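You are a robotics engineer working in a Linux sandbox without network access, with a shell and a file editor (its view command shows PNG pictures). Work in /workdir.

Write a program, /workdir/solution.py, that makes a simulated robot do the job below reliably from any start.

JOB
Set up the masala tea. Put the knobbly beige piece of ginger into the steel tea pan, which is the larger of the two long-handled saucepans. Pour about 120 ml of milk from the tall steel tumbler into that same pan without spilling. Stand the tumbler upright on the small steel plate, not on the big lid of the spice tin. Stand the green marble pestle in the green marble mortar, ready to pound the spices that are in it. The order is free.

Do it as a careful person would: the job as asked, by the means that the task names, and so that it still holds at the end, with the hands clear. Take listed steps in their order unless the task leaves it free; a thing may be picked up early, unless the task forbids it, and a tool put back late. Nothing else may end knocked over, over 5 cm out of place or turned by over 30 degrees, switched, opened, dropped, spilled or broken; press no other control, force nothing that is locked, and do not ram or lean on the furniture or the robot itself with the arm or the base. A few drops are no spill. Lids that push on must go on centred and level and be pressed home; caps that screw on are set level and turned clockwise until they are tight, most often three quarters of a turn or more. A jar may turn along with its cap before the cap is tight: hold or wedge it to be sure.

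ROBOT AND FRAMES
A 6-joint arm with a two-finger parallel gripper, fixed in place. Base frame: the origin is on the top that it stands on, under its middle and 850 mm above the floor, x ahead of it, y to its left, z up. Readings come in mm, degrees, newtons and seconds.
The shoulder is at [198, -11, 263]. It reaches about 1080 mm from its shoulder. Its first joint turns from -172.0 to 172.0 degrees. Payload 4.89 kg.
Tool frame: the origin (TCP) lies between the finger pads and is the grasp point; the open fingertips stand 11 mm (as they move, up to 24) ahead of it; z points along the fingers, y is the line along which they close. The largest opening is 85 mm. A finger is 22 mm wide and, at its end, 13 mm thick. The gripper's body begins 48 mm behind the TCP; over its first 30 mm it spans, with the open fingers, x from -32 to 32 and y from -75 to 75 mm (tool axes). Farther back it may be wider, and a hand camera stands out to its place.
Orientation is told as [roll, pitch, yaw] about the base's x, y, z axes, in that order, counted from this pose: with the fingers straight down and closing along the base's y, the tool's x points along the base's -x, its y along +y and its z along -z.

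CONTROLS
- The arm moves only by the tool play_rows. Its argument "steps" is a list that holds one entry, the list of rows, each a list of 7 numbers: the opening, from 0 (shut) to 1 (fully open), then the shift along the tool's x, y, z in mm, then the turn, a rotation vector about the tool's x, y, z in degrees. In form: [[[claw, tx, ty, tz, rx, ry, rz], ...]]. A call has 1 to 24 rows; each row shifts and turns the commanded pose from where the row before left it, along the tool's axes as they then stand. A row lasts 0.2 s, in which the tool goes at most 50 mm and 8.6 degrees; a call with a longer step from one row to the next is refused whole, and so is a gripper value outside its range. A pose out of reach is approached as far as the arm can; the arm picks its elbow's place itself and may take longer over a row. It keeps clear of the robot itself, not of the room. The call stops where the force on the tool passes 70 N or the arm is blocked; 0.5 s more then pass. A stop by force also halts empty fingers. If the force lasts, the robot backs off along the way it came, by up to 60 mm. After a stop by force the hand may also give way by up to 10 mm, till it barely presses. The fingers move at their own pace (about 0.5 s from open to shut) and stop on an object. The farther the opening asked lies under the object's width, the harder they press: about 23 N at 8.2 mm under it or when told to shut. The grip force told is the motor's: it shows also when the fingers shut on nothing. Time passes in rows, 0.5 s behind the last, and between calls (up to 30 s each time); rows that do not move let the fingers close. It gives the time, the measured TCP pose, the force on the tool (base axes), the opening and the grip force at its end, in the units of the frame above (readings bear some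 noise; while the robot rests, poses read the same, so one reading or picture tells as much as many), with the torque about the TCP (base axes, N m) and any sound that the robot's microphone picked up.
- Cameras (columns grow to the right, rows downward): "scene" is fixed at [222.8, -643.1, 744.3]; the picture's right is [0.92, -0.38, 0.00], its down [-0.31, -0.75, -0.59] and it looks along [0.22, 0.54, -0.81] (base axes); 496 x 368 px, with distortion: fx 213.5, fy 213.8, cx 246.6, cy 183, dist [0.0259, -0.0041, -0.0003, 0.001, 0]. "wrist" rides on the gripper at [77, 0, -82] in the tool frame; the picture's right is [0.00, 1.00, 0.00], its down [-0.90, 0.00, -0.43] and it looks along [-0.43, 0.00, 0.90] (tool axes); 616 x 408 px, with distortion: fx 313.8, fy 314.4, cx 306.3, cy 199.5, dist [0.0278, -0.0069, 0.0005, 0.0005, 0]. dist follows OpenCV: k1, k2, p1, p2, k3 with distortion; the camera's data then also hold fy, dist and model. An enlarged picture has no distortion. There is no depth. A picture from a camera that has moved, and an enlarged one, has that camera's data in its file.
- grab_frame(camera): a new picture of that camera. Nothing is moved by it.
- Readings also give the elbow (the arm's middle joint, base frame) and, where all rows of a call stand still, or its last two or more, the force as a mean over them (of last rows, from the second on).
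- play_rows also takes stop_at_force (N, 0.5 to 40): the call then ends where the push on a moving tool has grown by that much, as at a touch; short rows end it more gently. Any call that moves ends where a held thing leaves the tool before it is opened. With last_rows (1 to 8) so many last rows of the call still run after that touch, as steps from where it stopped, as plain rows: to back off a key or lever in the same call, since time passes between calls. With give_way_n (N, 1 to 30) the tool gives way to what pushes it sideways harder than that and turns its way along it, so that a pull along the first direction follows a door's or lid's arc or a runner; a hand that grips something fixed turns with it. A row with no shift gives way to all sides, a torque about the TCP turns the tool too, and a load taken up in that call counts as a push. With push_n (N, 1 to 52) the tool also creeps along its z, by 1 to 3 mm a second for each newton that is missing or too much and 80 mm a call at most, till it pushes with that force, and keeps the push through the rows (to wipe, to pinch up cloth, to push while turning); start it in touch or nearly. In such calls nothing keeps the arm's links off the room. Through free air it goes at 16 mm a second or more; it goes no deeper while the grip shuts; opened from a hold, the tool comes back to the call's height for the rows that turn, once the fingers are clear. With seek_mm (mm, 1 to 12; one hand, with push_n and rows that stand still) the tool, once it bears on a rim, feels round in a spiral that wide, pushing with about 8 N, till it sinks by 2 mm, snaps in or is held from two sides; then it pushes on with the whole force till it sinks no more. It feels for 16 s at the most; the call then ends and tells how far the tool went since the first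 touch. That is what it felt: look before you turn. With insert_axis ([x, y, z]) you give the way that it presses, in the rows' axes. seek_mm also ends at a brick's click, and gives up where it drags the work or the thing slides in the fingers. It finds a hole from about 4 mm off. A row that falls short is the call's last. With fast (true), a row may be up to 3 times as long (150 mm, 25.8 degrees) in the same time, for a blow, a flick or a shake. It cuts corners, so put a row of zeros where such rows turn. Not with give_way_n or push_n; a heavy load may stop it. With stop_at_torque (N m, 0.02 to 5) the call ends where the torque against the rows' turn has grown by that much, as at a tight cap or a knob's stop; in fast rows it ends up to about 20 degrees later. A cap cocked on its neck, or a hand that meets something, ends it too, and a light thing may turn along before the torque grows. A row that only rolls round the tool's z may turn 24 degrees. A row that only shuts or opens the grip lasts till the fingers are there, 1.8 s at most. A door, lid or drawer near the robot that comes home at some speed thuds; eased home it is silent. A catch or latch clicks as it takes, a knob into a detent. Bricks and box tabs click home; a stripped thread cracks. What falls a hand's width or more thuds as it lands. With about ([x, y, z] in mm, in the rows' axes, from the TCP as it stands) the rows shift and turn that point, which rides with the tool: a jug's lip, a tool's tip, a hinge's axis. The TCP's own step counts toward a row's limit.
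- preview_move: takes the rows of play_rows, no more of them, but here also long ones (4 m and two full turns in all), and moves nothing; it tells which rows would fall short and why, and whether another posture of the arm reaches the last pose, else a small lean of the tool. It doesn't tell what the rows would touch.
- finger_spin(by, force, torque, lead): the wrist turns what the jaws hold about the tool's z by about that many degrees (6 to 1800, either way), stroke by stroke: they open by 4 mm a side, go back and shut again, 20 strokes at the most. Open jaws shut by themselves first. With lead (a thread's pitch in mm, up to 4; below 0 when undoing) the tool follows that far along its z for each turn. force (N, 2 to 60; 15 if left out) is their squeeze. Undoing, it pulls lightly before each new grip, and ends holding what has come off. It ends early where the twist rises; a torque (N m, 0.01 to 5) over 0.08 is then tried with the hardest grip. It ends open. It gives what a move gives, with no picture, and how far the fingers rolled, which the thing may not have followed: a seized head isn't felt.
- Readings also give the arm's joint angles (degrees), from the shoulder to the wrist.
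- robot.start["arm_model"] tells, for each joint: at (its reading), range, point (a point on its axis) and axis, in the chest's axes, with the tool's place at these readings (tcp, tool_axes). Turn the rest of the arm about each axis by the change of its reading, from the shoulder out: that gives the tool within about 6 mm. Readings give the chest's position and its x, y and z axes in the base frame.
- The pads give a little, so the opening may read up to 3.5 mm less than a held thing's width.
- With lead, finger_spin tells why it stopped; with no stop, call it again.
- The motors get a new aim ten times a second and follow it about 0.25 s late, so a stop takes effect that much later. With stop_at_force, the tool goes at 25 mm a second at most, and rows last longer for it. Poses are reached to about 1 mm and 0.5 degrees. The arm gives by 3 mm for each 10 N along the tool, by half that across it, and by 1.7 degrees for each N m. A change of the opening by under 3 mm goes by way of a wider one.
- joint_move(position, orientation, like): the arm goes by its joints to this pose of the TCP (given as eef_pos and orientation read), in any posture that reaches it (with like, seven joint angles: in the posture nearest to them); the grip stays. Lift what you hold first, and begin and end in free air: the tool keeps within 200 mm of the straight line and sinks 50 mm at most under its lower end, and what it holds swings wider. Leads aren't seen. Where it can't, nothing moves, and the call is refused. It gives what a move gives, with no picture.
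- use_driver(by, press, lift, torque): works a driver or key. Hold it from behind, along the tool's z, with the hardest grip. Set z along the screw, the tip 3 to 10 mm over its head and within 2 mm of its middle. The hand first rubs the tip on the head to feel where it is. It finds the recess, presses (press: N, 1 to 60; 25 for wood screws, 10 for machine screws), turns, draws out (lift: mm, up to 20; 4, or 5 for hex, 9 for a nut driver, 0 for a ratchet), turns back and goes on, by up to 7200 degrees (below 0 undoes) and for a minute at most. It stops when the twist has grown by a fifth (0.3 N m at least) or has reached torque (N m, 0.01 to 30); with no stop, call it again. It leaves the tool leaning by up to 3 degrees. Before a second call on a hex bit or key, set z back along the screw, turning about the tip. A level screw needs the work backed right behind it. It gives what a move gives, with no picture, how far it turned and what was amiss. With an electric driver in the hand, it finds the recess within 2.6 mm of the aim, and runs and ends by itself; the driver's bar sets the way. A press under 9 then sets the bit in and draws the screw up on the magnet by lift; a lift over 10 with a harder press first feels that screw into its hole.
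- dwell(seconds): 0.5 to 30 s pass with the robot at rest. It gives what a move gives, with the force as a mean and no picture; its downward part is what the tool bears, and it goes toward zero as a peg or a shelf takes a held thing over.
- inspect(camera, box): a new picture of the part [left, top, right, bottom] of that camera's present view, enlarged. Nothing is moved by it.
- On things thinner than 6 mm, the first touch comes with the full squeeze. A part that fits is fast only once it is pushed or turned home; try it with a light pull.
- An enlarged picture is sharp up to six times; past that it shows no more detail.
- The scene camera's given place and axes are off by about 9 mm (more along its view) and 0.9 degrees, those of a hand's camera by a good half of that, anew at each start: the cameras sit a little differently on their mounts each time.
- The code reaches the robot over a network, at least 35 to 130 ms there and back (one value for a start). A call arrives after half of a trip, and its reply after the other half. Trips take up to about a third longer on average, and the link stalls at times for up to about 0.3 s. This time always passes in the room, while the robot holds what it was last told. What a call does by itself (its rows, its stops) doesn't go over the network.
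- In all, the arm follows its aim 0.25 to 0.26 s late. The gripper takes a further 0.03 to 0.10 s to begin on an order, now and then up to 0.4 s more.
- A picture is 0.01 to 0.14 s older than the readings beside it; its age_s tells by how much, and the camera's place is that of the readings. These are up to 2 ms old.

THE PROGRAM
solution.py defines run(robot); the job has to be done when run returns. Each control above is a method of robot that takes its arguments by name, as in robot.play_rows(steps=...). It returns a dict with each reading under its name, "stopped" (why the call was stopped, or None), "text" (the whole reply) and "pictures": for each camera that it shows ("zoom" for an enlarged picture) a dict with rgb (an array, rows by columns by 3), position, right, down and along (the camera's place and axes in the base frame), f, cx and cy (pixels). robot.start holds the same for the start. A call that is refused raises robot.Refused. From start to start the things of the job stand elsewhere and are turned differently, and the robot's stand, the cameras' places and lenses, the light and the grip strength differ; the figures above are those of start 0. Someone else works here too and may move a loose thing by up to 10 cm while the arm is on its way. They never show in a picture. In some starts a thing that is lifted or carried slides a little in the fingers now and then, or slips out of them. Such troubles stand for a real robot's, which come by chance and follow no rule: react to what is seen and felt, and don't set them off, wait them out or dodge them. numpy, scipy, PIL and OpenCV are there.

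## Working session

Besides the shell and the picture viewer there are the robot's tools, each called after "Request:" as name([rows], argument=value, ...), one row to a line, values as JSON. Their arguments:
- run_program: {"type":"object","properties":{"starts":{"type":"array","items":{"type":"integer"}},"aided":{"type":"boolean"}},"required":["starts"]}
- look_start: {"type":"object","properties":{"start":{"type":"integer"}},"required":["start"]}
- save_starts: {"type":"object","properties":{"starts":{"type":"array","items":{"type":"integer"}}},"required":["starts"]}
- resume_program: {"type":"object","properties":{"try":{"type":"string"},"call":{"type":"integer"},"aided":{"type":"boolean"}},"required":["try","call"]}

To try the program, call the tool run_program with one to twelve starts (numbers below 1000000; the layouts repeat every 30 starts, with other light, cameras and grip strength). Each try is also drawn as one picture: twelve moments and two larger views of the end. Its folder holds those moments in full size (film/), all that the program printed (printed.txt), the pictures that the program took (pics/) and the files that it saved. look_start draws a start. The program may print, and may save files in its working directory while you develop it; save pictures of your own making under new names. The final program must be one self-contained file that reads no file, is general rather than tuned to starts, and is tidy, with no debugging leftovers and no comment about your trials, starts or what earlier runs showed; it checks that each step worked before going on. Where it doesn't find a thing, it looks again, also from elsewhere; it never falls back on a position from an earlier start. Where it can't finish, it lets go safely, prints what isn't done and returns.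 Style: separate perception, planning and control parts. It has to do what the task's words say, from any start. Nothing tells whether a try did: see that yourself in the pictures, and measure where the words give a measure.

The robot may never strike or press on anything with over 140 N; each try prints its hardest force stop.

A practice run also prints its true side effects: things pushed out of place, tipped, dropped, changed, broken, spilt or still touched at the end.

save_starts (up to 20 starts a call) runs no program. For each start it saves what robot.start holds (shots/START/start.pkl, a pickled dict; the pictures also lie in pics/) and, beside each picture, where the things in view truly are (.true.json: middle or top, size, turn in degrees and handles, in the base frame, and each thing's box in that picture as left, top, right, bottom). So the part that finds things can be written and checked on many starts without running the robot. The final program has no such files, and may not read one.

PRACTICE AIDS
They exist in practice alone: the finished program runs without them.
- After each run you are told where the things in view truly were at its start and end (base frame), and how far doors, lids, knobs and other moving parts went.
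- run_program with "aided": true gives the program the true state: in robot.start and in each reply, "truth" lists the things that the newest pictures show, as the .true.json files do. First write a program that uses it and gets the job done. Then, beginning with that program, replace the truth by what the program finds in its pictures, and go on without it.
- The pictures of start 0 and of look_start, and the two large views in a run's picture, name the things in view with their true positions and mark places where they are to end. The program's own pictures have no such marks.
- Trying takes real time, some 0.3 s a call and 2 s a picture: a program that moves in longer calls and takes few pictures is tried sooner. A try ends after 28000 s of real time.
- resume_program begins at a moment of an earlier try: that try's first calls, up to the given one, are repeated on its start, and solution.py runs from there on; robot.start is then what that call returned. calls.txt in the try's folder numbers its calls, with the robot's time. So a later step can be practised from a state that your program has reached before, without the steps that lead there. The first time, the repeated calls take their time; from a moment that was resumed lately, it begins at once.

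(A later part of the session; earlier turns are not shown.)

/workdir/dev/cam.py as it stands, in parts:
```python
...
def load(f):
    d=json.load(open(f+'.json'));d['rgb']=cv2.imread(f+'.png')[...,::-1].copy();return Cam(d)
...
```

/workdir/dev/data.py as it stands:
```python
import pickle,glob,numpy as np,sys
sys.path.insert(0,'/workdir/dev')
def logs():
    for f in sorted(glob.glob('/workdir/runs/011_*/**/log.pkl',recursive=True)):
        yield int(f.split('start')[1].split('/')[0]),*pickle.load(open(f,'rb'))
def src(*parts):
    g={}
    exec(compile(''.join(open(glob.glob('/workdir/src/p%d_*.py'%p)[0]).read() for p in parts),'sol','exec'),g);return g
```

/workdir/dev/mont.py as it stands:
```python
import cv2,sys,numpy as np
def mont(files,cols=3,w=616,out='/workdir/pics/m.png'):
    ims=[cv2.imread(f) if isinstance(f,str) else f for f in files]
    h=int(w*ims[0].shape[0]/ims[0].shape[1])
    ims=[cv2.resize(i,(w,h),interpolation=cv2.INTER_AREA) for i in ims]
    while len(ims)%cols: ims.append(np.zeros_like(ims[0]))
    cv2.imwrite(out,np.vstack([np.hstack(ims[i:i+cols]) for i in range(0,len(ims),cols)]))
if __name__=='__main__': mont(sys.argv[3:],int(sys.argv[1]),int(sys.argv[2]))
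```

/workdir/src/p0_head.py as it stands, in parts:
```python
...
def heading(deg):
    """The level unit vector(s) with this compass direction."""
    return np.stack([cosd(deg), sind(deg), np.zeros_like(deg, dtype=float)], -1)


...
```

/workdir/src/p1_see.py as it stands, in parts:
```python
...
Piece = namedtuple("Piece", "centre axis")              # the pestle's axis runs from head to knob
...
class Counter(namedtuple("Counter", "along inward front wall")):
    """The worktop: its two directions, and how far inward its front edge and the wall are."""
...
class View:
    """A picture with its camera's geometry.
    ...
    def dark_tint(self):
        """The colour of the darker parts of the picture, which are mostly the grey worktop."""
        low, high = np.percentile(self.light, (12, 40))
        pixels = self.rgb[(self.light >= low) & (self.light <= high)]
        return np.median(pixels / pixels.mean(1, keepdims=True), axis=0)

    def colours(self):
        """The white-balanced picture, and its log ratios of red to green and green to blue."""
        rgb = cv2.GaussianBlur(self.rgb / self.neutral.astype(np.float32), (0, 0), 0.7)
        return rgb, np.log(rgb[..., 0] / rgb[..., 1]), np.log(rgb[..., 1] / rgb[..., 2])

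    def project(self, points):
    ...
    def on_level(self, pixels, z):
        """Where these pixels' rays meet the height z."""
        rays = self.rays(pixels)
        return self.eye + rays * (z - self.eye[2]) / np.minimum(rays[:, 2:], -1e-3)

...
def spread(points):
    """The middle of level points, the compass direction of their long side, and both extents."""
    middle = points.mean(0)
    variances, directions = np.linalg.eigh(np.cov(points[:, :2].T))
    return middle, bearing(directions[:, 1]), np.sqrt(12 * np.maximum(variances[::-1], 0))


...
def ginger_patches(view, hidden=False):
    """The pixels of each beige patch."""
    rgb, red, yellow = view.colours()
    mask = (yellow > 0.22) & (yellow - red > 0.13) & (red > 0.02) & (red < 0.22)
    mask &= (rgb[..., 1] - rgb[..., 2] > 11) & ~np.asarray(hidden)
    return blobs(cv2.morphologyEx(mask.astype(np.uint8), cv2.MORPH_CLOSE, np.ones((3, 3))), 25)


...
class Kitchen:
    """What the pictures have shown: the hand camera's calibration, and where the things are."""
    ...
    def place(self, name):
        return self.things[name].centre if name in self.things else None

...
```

```bash
cd /workdir; ls runs/012_start60; cut -c1-260 runs/012_start60/printed.txt | head -70
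```

```text
calls.txt
film
film.png
log.pkl
pics
printed.txt
solution.py
[20] find_pestle_in_mortar [ 383.4 -474.4   70. ] az6 el82 0.13 pic5
[20] survey dir-40.5 (np.float64(-180.0), np.float64(584.0)) h136 mortar [ 403.9 -487. ]; pan [ 828.6 -515.5]; tin [479.2 159.5]; tumbler [ 355.6 -354. ]; plate [ 326.  -156.8]; cup [ 479.8 -281.3]; pestle [ 461.4 -600.1] -24; ginger [ 545.8 -735.1]
[23] confirm pan True [ 828.3 -515.6  209. ] az0 el90 pic6
[26] confirm ginger True [ 545.5 -735.4    7. ] az-162 el0 pic7
[31] confirm ginger False [ 545.5 -735.4    7. ] az-162 el0 pic8
[34] confirm ginger False [ 545.5 -735.4    7. ] az-162 el0 pic9
[37] confirm ginger False [ 545.5 -735.4    7. ] az-162 el0 pic10
[40] confirm ginger True [ 544.3 -733.7    7. ] az-155 el0 pic11
[43] confirm ginger False [ 544.3 -733.7    7. ] az-155 el0 pic12
[46] confirm ginger False [ 544.3 -733.7    7. ] az-155 el0 pic13
[49] confirm ginger False [ 544.3 -733.7    7. ] az-155 el0 pic14
[52] confirm ginger True [ 544.3 -733.9    7. ] az-159 el0 pic15
[55] confirm ginger False [ 544.3 -733.9    7. ] az-159 el0 pic16
[58] confirm ginger False [ 544.3 -733.9    7. ] az-159 el0 pic17
[61] confirm ginger False [ 544.3 -733.9    7. ] az-159 el0 pic18
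[64] confirm ginger True [ 544.4 -734.     7. ] az-159 el0 pic19
[67] confirm ginger False [ 544.4 -734.     7. ] az-159 el0 pic20
[70] confirm ginger False [ 544.4 -734.     7. ] az-159 el0 pic21
[73] confirm ginger False [ 544.4 -734.     7. ] az-159 el0 pic22
[76] confirm ginger True [ 544.4 -733.6    7. ] az-159 el0 pic23
[76] TROUBLE in arrive the ginger is not where it was [ 525.9 -702.1  139.4  120.1   -4.4] 45.8 None
[92] survey dir-40.5 (np.float64(-180.0), np.float64(584.0)) h135 mortar [ 403.9 -486.8]; pan [ 828.4 -515.2]; tin [481.4 158.7]; tumbler [ 355.5 -353.8]; plate [ 326.2 -157.3]; cup [ 481.5 -276.9]; pestle [ 460.5 -599.7] -24; ginger [ 546.9 -733.9]
[95] confirm pan True [ 828.3 -515.6  209. ] az0 el90 pic28
[98] confirm ginger True [ 545.3 -734.9    7. ] az-164 el0 pic29
[103] confirm ginger False [ 545.3 -734.9    7. ] az-164 el0 pic30
[106] confirm ginger False [ 545.3 -734.9    7. ] az-164 el0 pic31
[109] confirm ginger False [ 545.3 -734.9    7. ] az-164 el0 pic32
[112] confirm ginger False [ 545.3 -734.9    7. ] az-164 el0 pic33
[115] confirm ginger True [ 545.4 -733.6    7. ] az-150 el0 pic34
[118] confirm ginger False [ 545.4 -733.6    7. ] az-150 el0 pic35
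[121] confirm ginger False [ 545.4 -733.6    7. ] az-150 el0 pic36
[124] confirm ginger False [ 545.4 -733.6    7. ] az-150 el0 pic37
[127] confirm ginger False [ 545.4 -733.6    7. ] az-150 el0 pic38
[130] confirm ginger True [ 544.8 -734.2    7. ] az-158 el0 pic39
[133] confirm ginger False [ 544.8 -734.2    7. ] az-158 el0 pic40
[136] confirm ginger False [ 544.8 -734.2    7. ] az-158 el0 pic41
[139] confirm ginger False [ 544.8 -734.2    7. ] az-158 el0 pic42
[142] confirm ginger True [ 544.3 -734.1    7. ] az-160 el0 pic43
[145] confirm ginger False [ 544.3 -734.1    7. ] az-160 el0 pic44
[148] confirm ginger False [ 544.3 -734.1    7. ] az-160 el0 pic45
[151] confirm ginger False [ 544.3 -734.1    7. ] az-160 el0 pic46
[154] confirm ginger True [ 544.4 -734.     7. ] az-158 el0 pic47
[154] TROUBLE in arrive the ginger is not where it was [ 526.8 -703.   139.1  119.8   -4.4] 45.9 None
[170] survey dir-40.5 (np.float64(-180.0), np.float64(584.0)) h135 mortar [ 403.9 -486.6]; pan [ 828.3 -515.6]; tumbler [ 356.  -353.8]; plate [ 326.2 -156.8]; cup [ 481.6 -276.3]; pestle [ 460.9 -600.2] -24; ginger [ 546.  -735.2]
[173] confirm pan True [ 828.5 -516.   209. ] az0 el90 pic52
[176] confirm ginger True [ 545.9 -735.4    7. ] az-162 el0 pic53
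[181] confirm ginger False [ 545.9 -735.4    7. ] az-162 el0 pic54
[184] confirm ginger False [ 545.9 -735.4    7. ] az-162 el0 pic55
[187] confirm ginger False [ 545.9 -735.4    7. ] az-162 el0 pic56
[190] confirm ginger False [ 545.9 -735.4    7. ] az-162 el0 pic57
[193] confirm ginger True [ 546.4 -733.6    7. ] az-152 el0 pic58
[196] confirm ginger False [ 546.4 -733.6    7. ] az-152 el0 pic59
[199] confirm ginger False [ 546.4 -733.6    7. ] az-152 el0 pic60
[202] confirm ginger False [ 546.4 -733.6    7. ] az-152 el0 pic61
[205] confirm ginger False [ 546.4 -733.6    7. ] az-152 el0 pic62
[208] confirm ginger True [ 546.5 -733.5    7. ] az-156 el0 pic63
[212] confirm ginger False [ 546.5 -733.5    7. ] az-156 el0 pic64
[215] confirm ginger False [ 546.5 -733.5    7. ] az-156 el0 pic65
[218] confirm ginger False [ 546.5 -733.5    7. ] az-156 el0 pic66
[221] confirm ginger False [ 546.5 -733.5    7. ] az-156 el0 pic67
[224] confirm ginger True [ 546.1 -733.9    7. ] az-152 el0 pic68
[227] confirm ginger False [ 546.1 -733.9    7. ] az-152 el0 pic69
[230] confirm ginger True [ 545.5 -735.5    7. ] az-163 el0 pic70
[230] TROUBLE in arrive the ginger is not where it was [ 569.7 -708.9  141.1  227.5   25.5] 46.2 None
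[246] survey dir-40.5 (np.float64(-180.0), np.float64(584.0)) h135 mortar [ 404.  -486.6]; pan [ 828.  -515.8]; tin [483.5 157.8]; tumbler [ 355.4 -353.9]; plate [ 326.2 -156.5]; cup [ 481.2 -277.2]; pestle [ 460.4 -599.8] -24; ginger [ 547.  -732.6]
[249] confirm pan True [ 828.2 -515.7  209. ] az0 el90 pic75
[252] confirm ginger True [ 545.5 -735.1    7. ] az-162 el0 pic76
[257] confirm ginger False [ 545.5 -735.1    7. ] az-162 el0 pic77
[260] confirm ginger False [ 545.5 -735.1    7. ] az-162 el0 pic78
[263] confirm ginger False [ 545.5 -735.1    7. ] az-162 el0 pic79
```

```bash
cd /workdir; ls -l --time-style=full-iso runs/012_start60 runs/012_start60/pics | awk '{print $7,$9}' | sed -n '1,14p;$p'; ls -ld --time-style=full-iso runs/01[01]_* | awk '{print $7,$9}'; head -5 runs/012_start60/calls.txt | cut -c1-200; grep -v "confirm ginger" runs/012_start60/printed.txt | cut -c1-230 | sed -n '13,52p'
cat > dev/lg.py <<'E'
import sys,pickle,glob;sys.path.insert(0,'/workdir/dev')
from data import *
import cv2
from mont import mont
globals().update(src(0,1,2))
np.set_printoptions(precision=1,suppress=True,linewidth=200)
def log(run): return pickle.load(open(glob.glob(f'/workdir/runs/{run}*/log.pkl')[0],'rb'))
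def view(e): return View(e['pic'],e['frame'][1],e['mount'],e['neutral'])
def bgr(e,g=0.8): return cv2.cvtColor(((np.asarray(e['pic']['rgb'])/255.)**g*255).astype(np.uint8),cv2.COLOR_RGB2BGR)
def kit(e):
    k=Kitchen();k.mount=e['mount'];k.neutral=e['neutral'];k.things={n:Piece(*t) for n,t in e['things'].items()}
    p=k.place('pan');d=0. if p[1]>0 else -45.;k.counter=Counter(heading(d),heading(d+90),-150,600);k.burner=p;k.handle=heading(d+180);return k
if __name__=='__main__':
    ims=[]
    for a in sys.argv[1:]:
        if ':' in a: r,a=a.split(':');L=log(r)
        im=bgr(L[int(a)]);cv2.putText(im,f'{r}:{a}',(5,20),0,.6,(0,255,255),2);ims.append(im)
    mont(ims,3 if len(ims)!=4 else 2,616 if len(ims)<=6 else 500)
E
python3 dev/lg.py 012:7 8 9 10 145 152
```

```text
 
 
00:00:00.000000000 calls.txt
09:43:45.783522156 film
00:00:00.000000000 film.png
09:42:17.911518474 log.pkl
09:41:42.810954913 pics
09:42:17.915518474 printed.txt
08:45:52.822214853 solution.py
 
 
 
00:00:00.000000000 000_scene.json
00:00:00.000000000 000_scene.png
00:00:00.000000000 679_wrist.png
07:55:27.347249793 runs/010_start12
07:55:30.707249934 runs/010_start3
07:57:50.235255781 runs/011_start31
07:57:50.167255779 runs/011_start34
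07:58:09.067256571 runs/011_start35
07:58:31.555257513 runs/011_start37
07:58:10.171256617 runs/011_start40
07:58:06.947256482 runs/011_start42
07:58:08.791256559 runs/011_start45
07:58:05.775256433 runs/011_start51
07:57:51.083255817 runs/011_start56
07:58:34.563257639 runs/011_start57
1 0.1 s grab_frame
2 3.2 s play_rows
3 4.2 s dwell
4 4.3 s grab_frame
5 8.4 s play_rows
[305] TROUBLE in arrive the ginger is not where it was [ 523.4 -704.2  139.9  122.    -4.3] 46.0 None
Not done: putting the ginger into the pan, as the ginger is not where it was.
[321] find_pestle_in_mortar [ 390.3 -483.5   70.4] az5 el73 0.22 pic97
[321] survey dir-40.5 (np.float64(-180.0), np.float64(584.0)) h136 mortar [ 404.  -486.7]; pan [ 828.3 -515.7]; tin [479.2 160.7]; tumbler [ 355.6 -353.9]; plate [ 326.4 -156.8]; cup [ 481.5 -276.1]; pestle [ 461.  -600.1] -24; gi
[324] confirm pan True [ 828.1 -515.7  209. ] az0 el90 pic98
[327] confirm tumbler True [ 356.  -353.4  104.5] az0 el90 pic99
[329] TROUBLE in go the arm was stopped on its way [ 275.1 -375.9  126.3   13.    66.3] 85.1 None
[346] survey dir-40.5 (np.float64(-180.0), np.float64(584.0)) h135 mortar [ 404.  -486.6]; pan [ 828.  -515.5]; tin [481.3 158.8]; tumbler [ 355.5 -354. ]; plate [ 326.2 -157.2]; cup [ 481.5 -276.8]; pestle [ 460.5 -599.7] -24; gi
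[349] confirm pan True [ 828.4 -515.6  209. ] az0 el90 pic104
[352] confirm tumbler True [ 355.9 -353.3  104.5] az0 el90 pic105
[355] confirm tumbler True [ 358.4 -352.   104.5] az0 el90 pic106
[362] take tumbler [ 353.7 -353.5   70.    18.    80. ] w70.5 hold foot[-68.4  -0.7  16.3] up80.1
[365] find_held_tumbler hold foot[-67.8  -0.   14.9] up79.8 0.95 pic107
[365] take_tumbler milk 206
[370] find_held_tumbler hold foot[-67.9  -0.   14.6] up79.9 0.83 pic108
[374] find_held_tumbler hold foot[-67.8  -0.   14.3] up80.2 0.79 pic109
[374] confirm pan False [ 828.4 -515.6  209. ] az0 el90 pic109
[379] confirm pan True [ 828.5 -515.3  209. ] az0 el90 pic110
[381] TROUBLE in go the arm was stopped on its way [ 803.6 -514.9  312.5   -5.9   80.2] 70.5 None
[386] find_held_tumbler hold foot[-68.2  -0.   15. ] up79.9 0.89 pic111
[389] touch_down 0.54 [ 361.8 -346. ]
[391] stand_tumbler True
[405] survey dir-40.5 (np.float64(-180.0), np.float64(584.0)) h135 mortar [ 403.9 -486.8]; pan [ 828.2 -515.7]; tumbler [ 360.9 -347.8]; plate [ 326.2 -156.9]; cup [ 481.5 -276.5]; pestle [ 461.3 -600.3] -24; ginger [ 546.5 -735.1
[408] confirm pan True [ 828.5 -515.7  209. ] az0 el90 pic116
[411] confirm tumbler True [ 361.8 -347.1  104.5] az0 el90 pic117
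[414] confirm tumbler True [ 363.5 -345.4  104.5] az0 el90 pic118
[421] take tumbler [ 359.  -347.4   70.    24.    80. ] w72.0 hold foot[-67.9   0.9  16.6] up79.9
[424] find_held_tumbler hold foot[-67.2  -0.   14.5] up80.1 0.99 pic119
[424] take_tumbler milk 193
[429] find_held_tumbler hold foot[-67.5  -0.   14.7] up79.9 0.85 pic120
[433] find_held_tumbler hold foot[-67.4  -0.   13.7] up80.5 0.82 pic121
[433] confirm pan False [ 828.5 -515.7  209. ] az0 el90 pic121
[438] confirm pan True [ 828.8 -515.1  209. ] az0 el90 pic122
[442] find_held_tumbler hold foot[-67.3  -0.   14.9] up79.8 0.86 pic123
[446] find_held_tumbler hold foot[-64.1  -0.   29.4] up70.8 0.79 pic124
[446] confirm pan False [ 828.8 -515.1  209. ] az0 el90 pic124
[451] confirm pan True [ 828.5 -515.3  209. ] az0 el90 pic125
[455] find_held_tumbler hold foot[-63.7  -0.   26.4] up72.0 0.94 pic126
[459] find_held_tumbler hold foot[-64.3  -0.   25.2] up72.7 0.90 pic127
[459] confirm pan True [ 828.3 -515.6  209. ] az0 el90 pic127
```

View /workdir/pics/m.png

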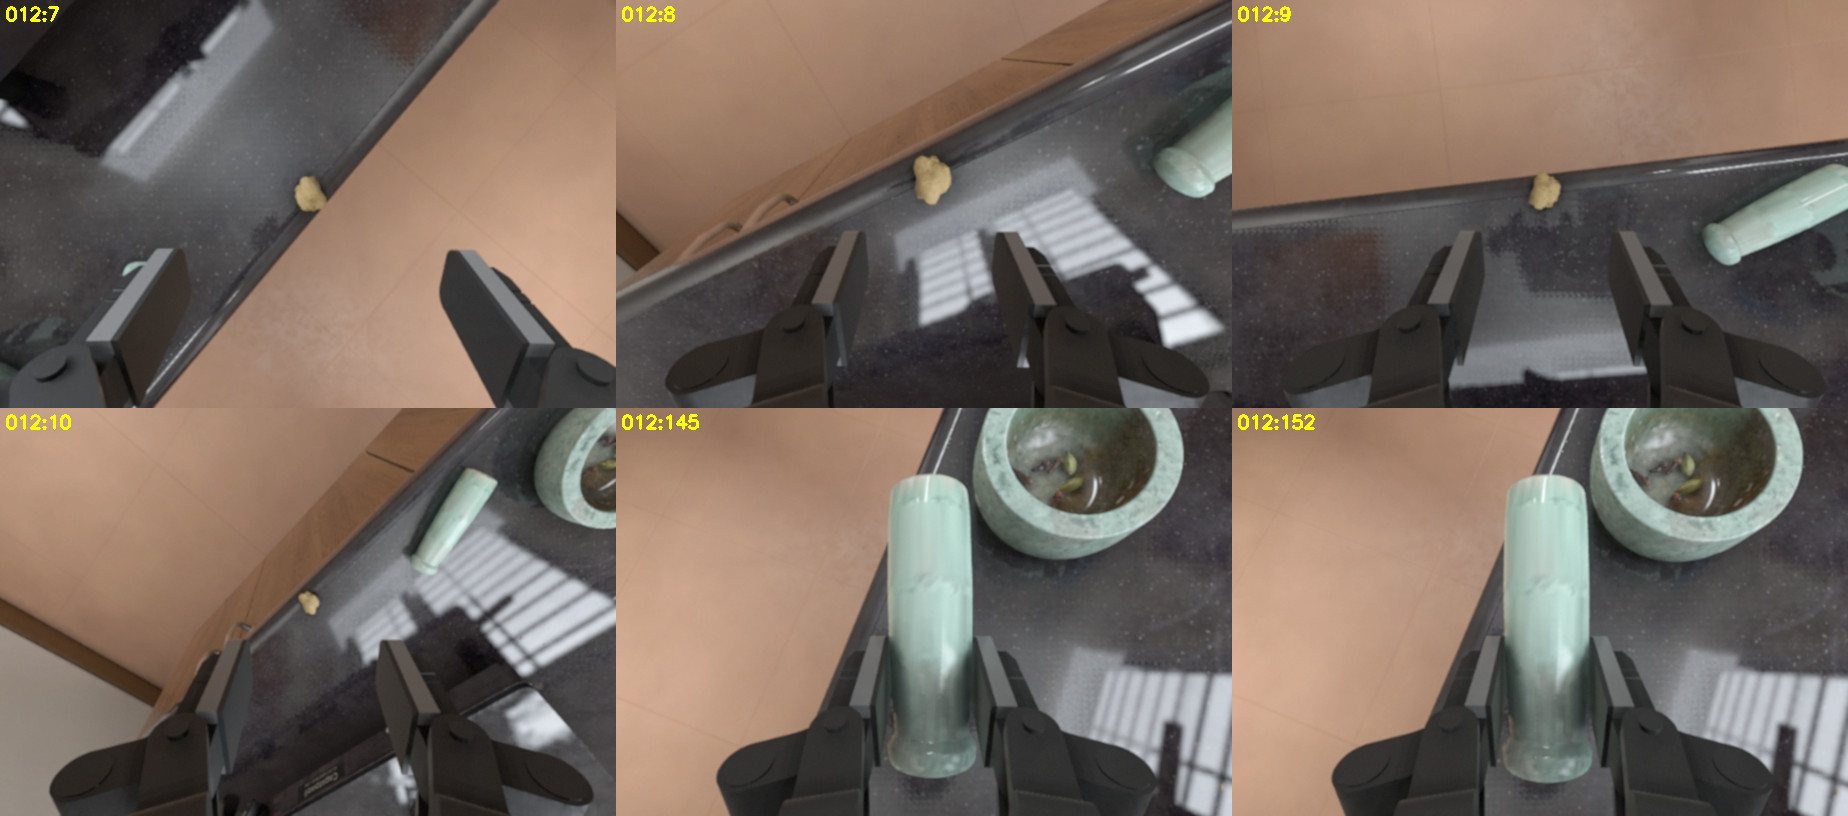

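```bash
cd /workdir; grep -v "confirm ginger" runs/012_start60/printed.txt | cut -c1-200 | sed -n '53,70p'; python3 dev/lg.py 012:108 109 110 127 129 130; python3 - <<'E'
import sys;sys.path.insert(0,'dev')
from lg import *
L=log('012')
for i in (7,8,9,10,11,12,13):
    v=view(L[i]);rgb,red,yel=v.colours();c=v.project(np.array([545,-735,7.])).astype(int);w=np.s_[c[1]-4:c[1]+5,c[0]-4:c[0]+5]
    print(i,'red %.2f yel %.2f'%(np.median(red[w]),np.median(yel[w])),[(len(p),spread(v.on_level(p,7))[2]) for p in ginger_patches(v) if np.linalg.norm(p.mean(0)-c)<30],v.neutral.round(2).tolist(),v.dark_tint().round(2).tolist())
E
```

```text
[465] pour_once asked 120 lag 3.5 tilt 71.4 got 129 total 129
[469] confirm plate True [ 325.3 -156.2   12.5] az0 el90 pic128
[472] find_held_tumbler hold foot[-64.3  -0.   26.3] up72.3 0.90 pic129
[475] touch_down 5.45 [ 323.8 -153.8]
[477] stand_tumbler True
[480] confirm tumbler True [ 324.1 -156.3  106.5] az0 el90 pic130
[483] confirm plate True [ 326.  -155.6   12.5] az0 el90 pic131
[483] tumbler_on_plate True
[496] find_pestle_in_mortar [ 392.  -483.5   70.3] az2 el71 0.24 pic135
[496] survey dir-40.5 (np.float64(-180.0), np.float64(584.0)) h136 mortar [ 404.1 -486.7]; pan [ 828.3 -515.7]; tin [478.9 160.4]; tumbler [ 324.4 -154.6]; plate [ 326.1 -157. ]; cup [ 481.6 -276.2]; 
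[499] confirm pestle True [ 460.6 -599.4   15.4] az-24 el0 pic136
[504] confirm pestle True [ 459.5 -599.5   15.4] az-24 el0 pic137
[510] take pestle [ 482.4 -609.9   28.   155.8   35. ] w29.4 hold foot[55.6  0.5 52.4] up-55.1
[512] find_held_pestle hold foot[57.7  0.5 46.6] up-67.1 0.15 pic138
[512] TROUBLE in stand_pestle the pestle is not seen in the hand [ 481.1 -609.4  103.1  155.4   34.8] 29.4 stopped in row 13: the force on the tool changed by as much as was asked; the commanded pose 
[532] survey dir-40.5 (np.float64(-180.0), np.float64(584.0)) h135 mortar [ 404.1 -486.6]; pan [ 828.6 -515.5]; tin [481.2 158.8]; tumbler [ 322.7 -154.8]; plate [ 326.1 -156.9]; cup [ 481.6 -276.4]; 
[535] confirm pestle True [ 459.7 -598.9   15.4] az-24 el0 pic143
[539] confirm pestle True [ 458.8 -599.3   15.4] az-24 el0 pic144
7 red 0.12 yel 0.40 [(889, array([24. , 19.3]))] [1.0199999809265137, 0.9800000190734863, 1.0] [1.0199999809265137, 0.9800000190734863, 0.9900000095367432]
8 red 0.12 yel 0.39 [(1446, array([25.2, 18.4]))] [1.0199999809265137, 0.9800000190734863, 1.0] [1.0299999713897705, 0.9800000190734863, 0.9900000095367432]
9 red 0.11 yel 0.39 [(909, array([24.2, 19.4]))] [1.0199999809265137, 0.9800000190734863, 1.0] [1.0299999713897705, 0.9700000286102295, 1.0]
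10 red 0.12 yel 0.39 [(378, array([28. , 19.4]))] [1.0199999809265137, 0.9800000190734863, 1.0] [1.0299999713897705, 0.9800000190734863, 0.9900000095367432]
11 red 0.11 yel 0.39 [(791, array([23.8, 19.5]))] [1.0199999809265137, 0.9800000190734863, 1.0] [1.059999942779541, 0.9700000286102295, 0.9700000286102295]
12 red 0.12 yel 0.39 [(1373, array([25.2, 18.1]))] [1.0199999809265137, 0.9800000190734863, 1.0] [1.0399999618530273, 0.9700000286102295, 0.9900000095367432]
13 red 0.11 yel 0.39 [(910, array([24.4, 19.4]))] [1.0199999809265137, 0.9800000190734863, 1.0] [1.0299999713897705, 0.9700000286102295, 0.9900000095367432]
```

View /workdir/pics/m.png

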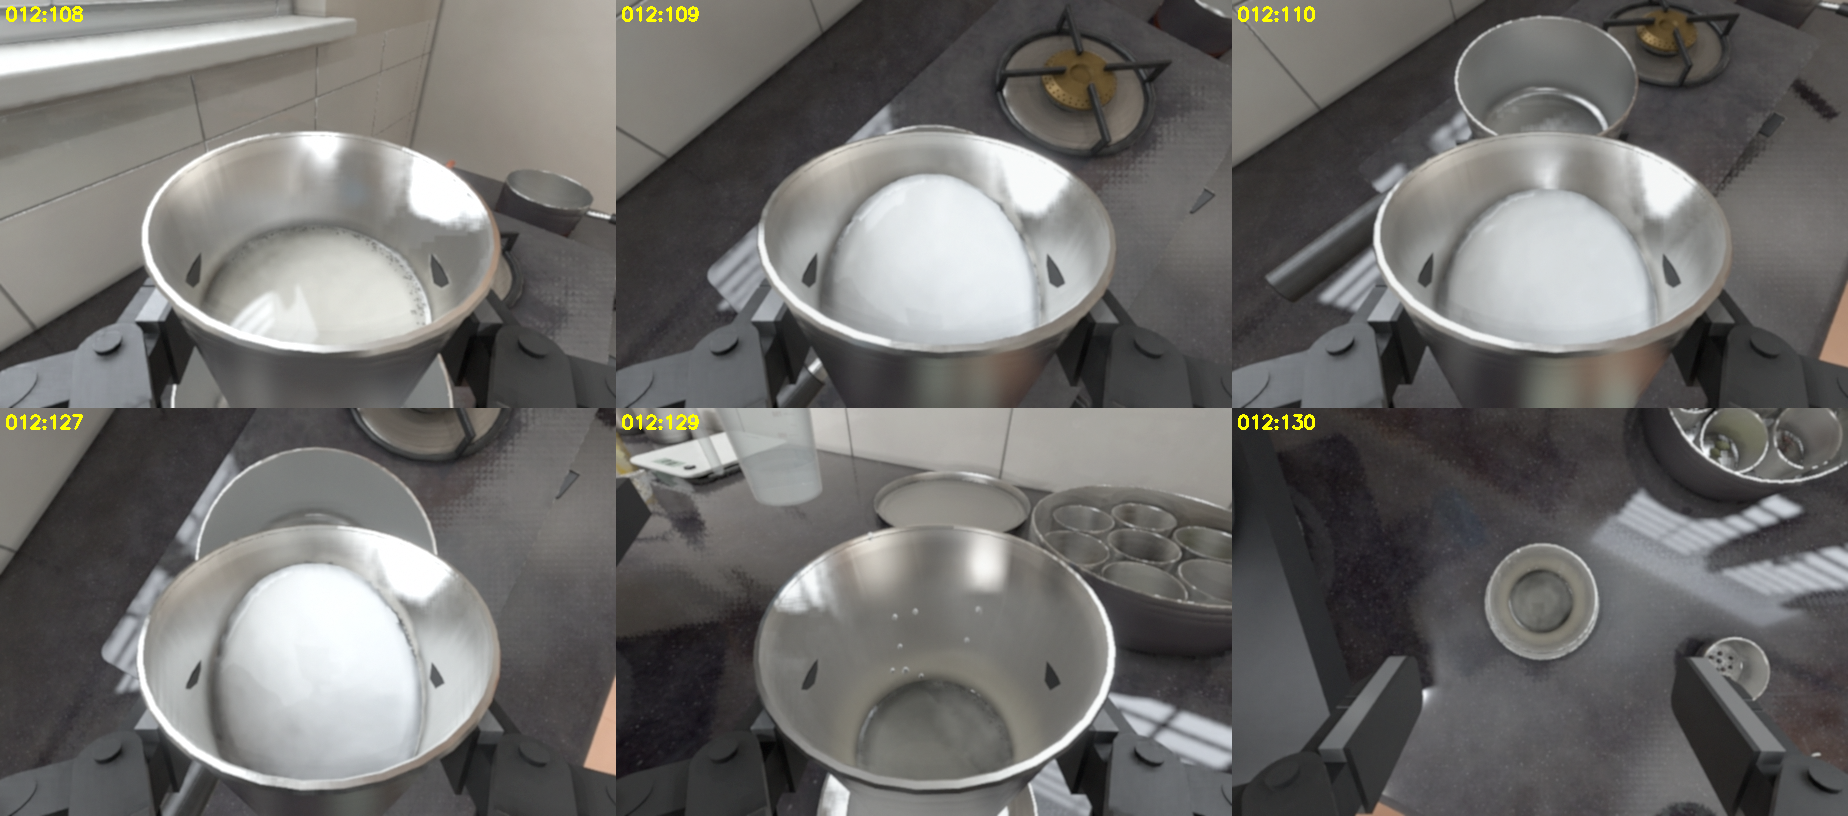

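```bash
cd /workdir; wc -l src/*.py dev/*.py; cat dev/build.sh; cat src/p0_head.py
```

```text
   136 src/p0_head.py
   556 src/p1_see.py
   389 src/p2_plan.py
   101 src/p3_control.py
   421 src/p4_job.py
    34 dev/base.py
    22 dev/cam.py
     8 dev/data.py
    58 dev/debug.py
    25 dev/e1.py
    11 dev/e2.py
    37 dev/e3.py
    22 dev/e4.py
    30 dev/e5.py
    13 dev/e6.py
    22 dev/e7.py
    12 dev/kin.py
    27 dev/layouts.py
    18 dev/lg.py
     8 dev/mont.py
    12 dev/t_c2.py
    22 dev/t_counter.py
    14 dev/t_dbg.py
    22 dev/t_ov.py
    62 dev/t_plan.py
    20 dev/t_rim.py
    36 dev/t_rim2.py
    39 dev/t_see.py
  2177 total
cd /workdir; cat src/p0_head.py src/p1_see.py src/p2_plan.py src/p3_control.py src/p4_job.py > solution.py
[ "$1" = final ] || cat dev/debug.py >> solution.py
python3 -c "exec(open('/workdir/solution.py').read())"
"""Set up the masala tea: ginger and milk into the pan, tumbler on the plate, pestle in the mortar.

Units are mm, degrees and newtons, in the robot's base frame (the worktop is z = 0).
A hand pose is [x, y, z, yaw, pitch], always with the fingers closing along a level line:
yaw is the compass direction of the hand camera's side, and pitch swings the fingers from
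straight down toward that side (so the camera is on top when the pitch is positive).

Parts: geometry, perception, planning, control, and the job's steps.
"""
from collections import namedtuple

import cv2
import numpy as np
from scipy import ndimage, optimize, signal
from scipy.spatial.transform import Rotation

# ======================================================================================
# Geometry: the shapes of the things, and frames
# ======================================================================================

Rim = namedtuple("Rim", "radius height")
RIMS = {                                    # in the order in which they are searched for
    "mortar": Rim(38.2, 54.0),              # its inner edge
    "pan": Rim(75.5, 209.0),                # the large saucepan, standing on its burner
    "tin": Rim(101.0, 57.5),
    "tumbler": Rim(39.7, 104.5),
    "plate": Rim(58.6, 12.5),
    "cup": Rim(31.5, 30.5),
}
PAN_FLOOR = 127.0
PLATE_FLOOR = 2.0
MORTAR_RADIUS, MORTAR_FLOOR = 52.0, 17.0
STOVE_HALF, STOVE_TOP = (299.0, 165.0), 85.0
STOVE_MIDDLE = (144.0, -11.0)               # from the pan's burner: along the worktop, and inward
STOVE_KNOBS = ((-17.0, -175.0), (253.0, -183.0))
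TUMBLER_FOOT, TUMBLER_WEIGHT = 30.0, 0.84
TUMBLER_INSIDE = (29.2, 37.8, 103.0)        # radius at the bottom, radius at the lip, depth
GINGER_HEIGHT = 14.0
PESTLE_HALF, PESTLE_RADIUS = 50.5, 15.4
PESTLE_PROFILE = np.array([                 # (distance from the middle toward the knob, radius)
    (-50.5, 11.0), (-48.5, 14.7), (-40.0, 15.2), (-18.0, 15.4), (10.0, 14.8), (34.0, 12.8),
    (38.0, 13.2), (41.0, 15.0), (45.0, 15.0), (48.5, 11.5), (50.5, 5.0)])

MILK_ML = 120.0
MILK_N_PER_ML = 1.03e-3 * 9.81

UP = np.array([0.0, 0.0, 1.0])
FINGERS_DOWN = np.diag([-1.0, 1.0, -1.0])
CAMERA_IN_HAND = np.array([77.0, 0.0, -82.0])
CAMERA_TILT = 25.5
MAX_OPENING = 85.0


def sind(deg):
    return np.sin(np.radians(deg))


def cosd(deg):
    return np.cos(np.radians(deg))


def wrap(deg):
    return (deg + 180.0) % 360.0 - 180.0


def unit(v):
    return v / np.linalg.norm(v, axis=-1, keepdims=True)


def heading(deg):
    """The level unit vector(s) with this compass direction."""
    return np.stack([cosd(deg), sind(deg), np.zeros_like(deg, dtype=float)], -1)


def bearing(v):
    """The compass direction of a vector."""
    return np.degrees(np.arctan2(v[..., 1], v[..., 0]))


def at_height(point, z):
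    return np.array([point[0], point[1], z], float)


def apart(a, b):
    """The level distance between two points."""
    return float(np.hypot(a[0] - b[0], a[1] - b[1]))


def angle_between(a, b):
    return float(np.degrees(np.arccos(np.clip(a @ b, -1, 1))))


def turn(rotvec):
    return Rotation.from_rotvec(rotvec, degrees=True).as_matrix()


def make_pose(point, yaw, pitch):
    return np.array([*point, yaw, pitch], float)


def pose_axes(pose):
    """The tool's x, y and z axes, as columns, of one pose or of many."""
    side, pitch = heading(pose[..., 3]), pose[..., 4, None]
    x = side * cosd(pitch) + UP * sind(pitch)
    z = side * sind(pitch) - UP * cosd(pitch)
    return np.stack([x, np.cross(z, x), z], -1)


def shifted(pose, shift):
    return pose + [*shift, 0.0, 0.0]


def backed_off(pose, distance):
    """The pose drawn back along its fingers."""
    return shifted(pose, -distance * pose_axes(pose)[:, 2])


def pose_with(point_in_hand, target, yaw, pitch):
    """The pose that brings a point which rides with the hand to the target."""
    pose = make_pose(target, yaw, pitch)
    return shifted(pose, -pose_axes(pose) @ point_in_hand)


def circle(centre, axis, radius, count):
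    """Points round a circle, and their outward directions."""
    a = unit(np.cross(axis, [1.0, 0.0, 0.0] if abs(axis[0]) < 0.8 else UP))
    angles = np.linspace(0, 360, count, endpoint=False)[:, None]
    outward = a * cosd(angles) + np.cross(axis, a) * sind(angles)
    return centre + radius * outward, outward


def fingertip(opening):
    """How far the fingertips stand ahead of the tool's origin at this opening."""
    return np.sqrt(57.15 ** 2 - (opening / 2 - 5.2) ** 2) - 32.3
```

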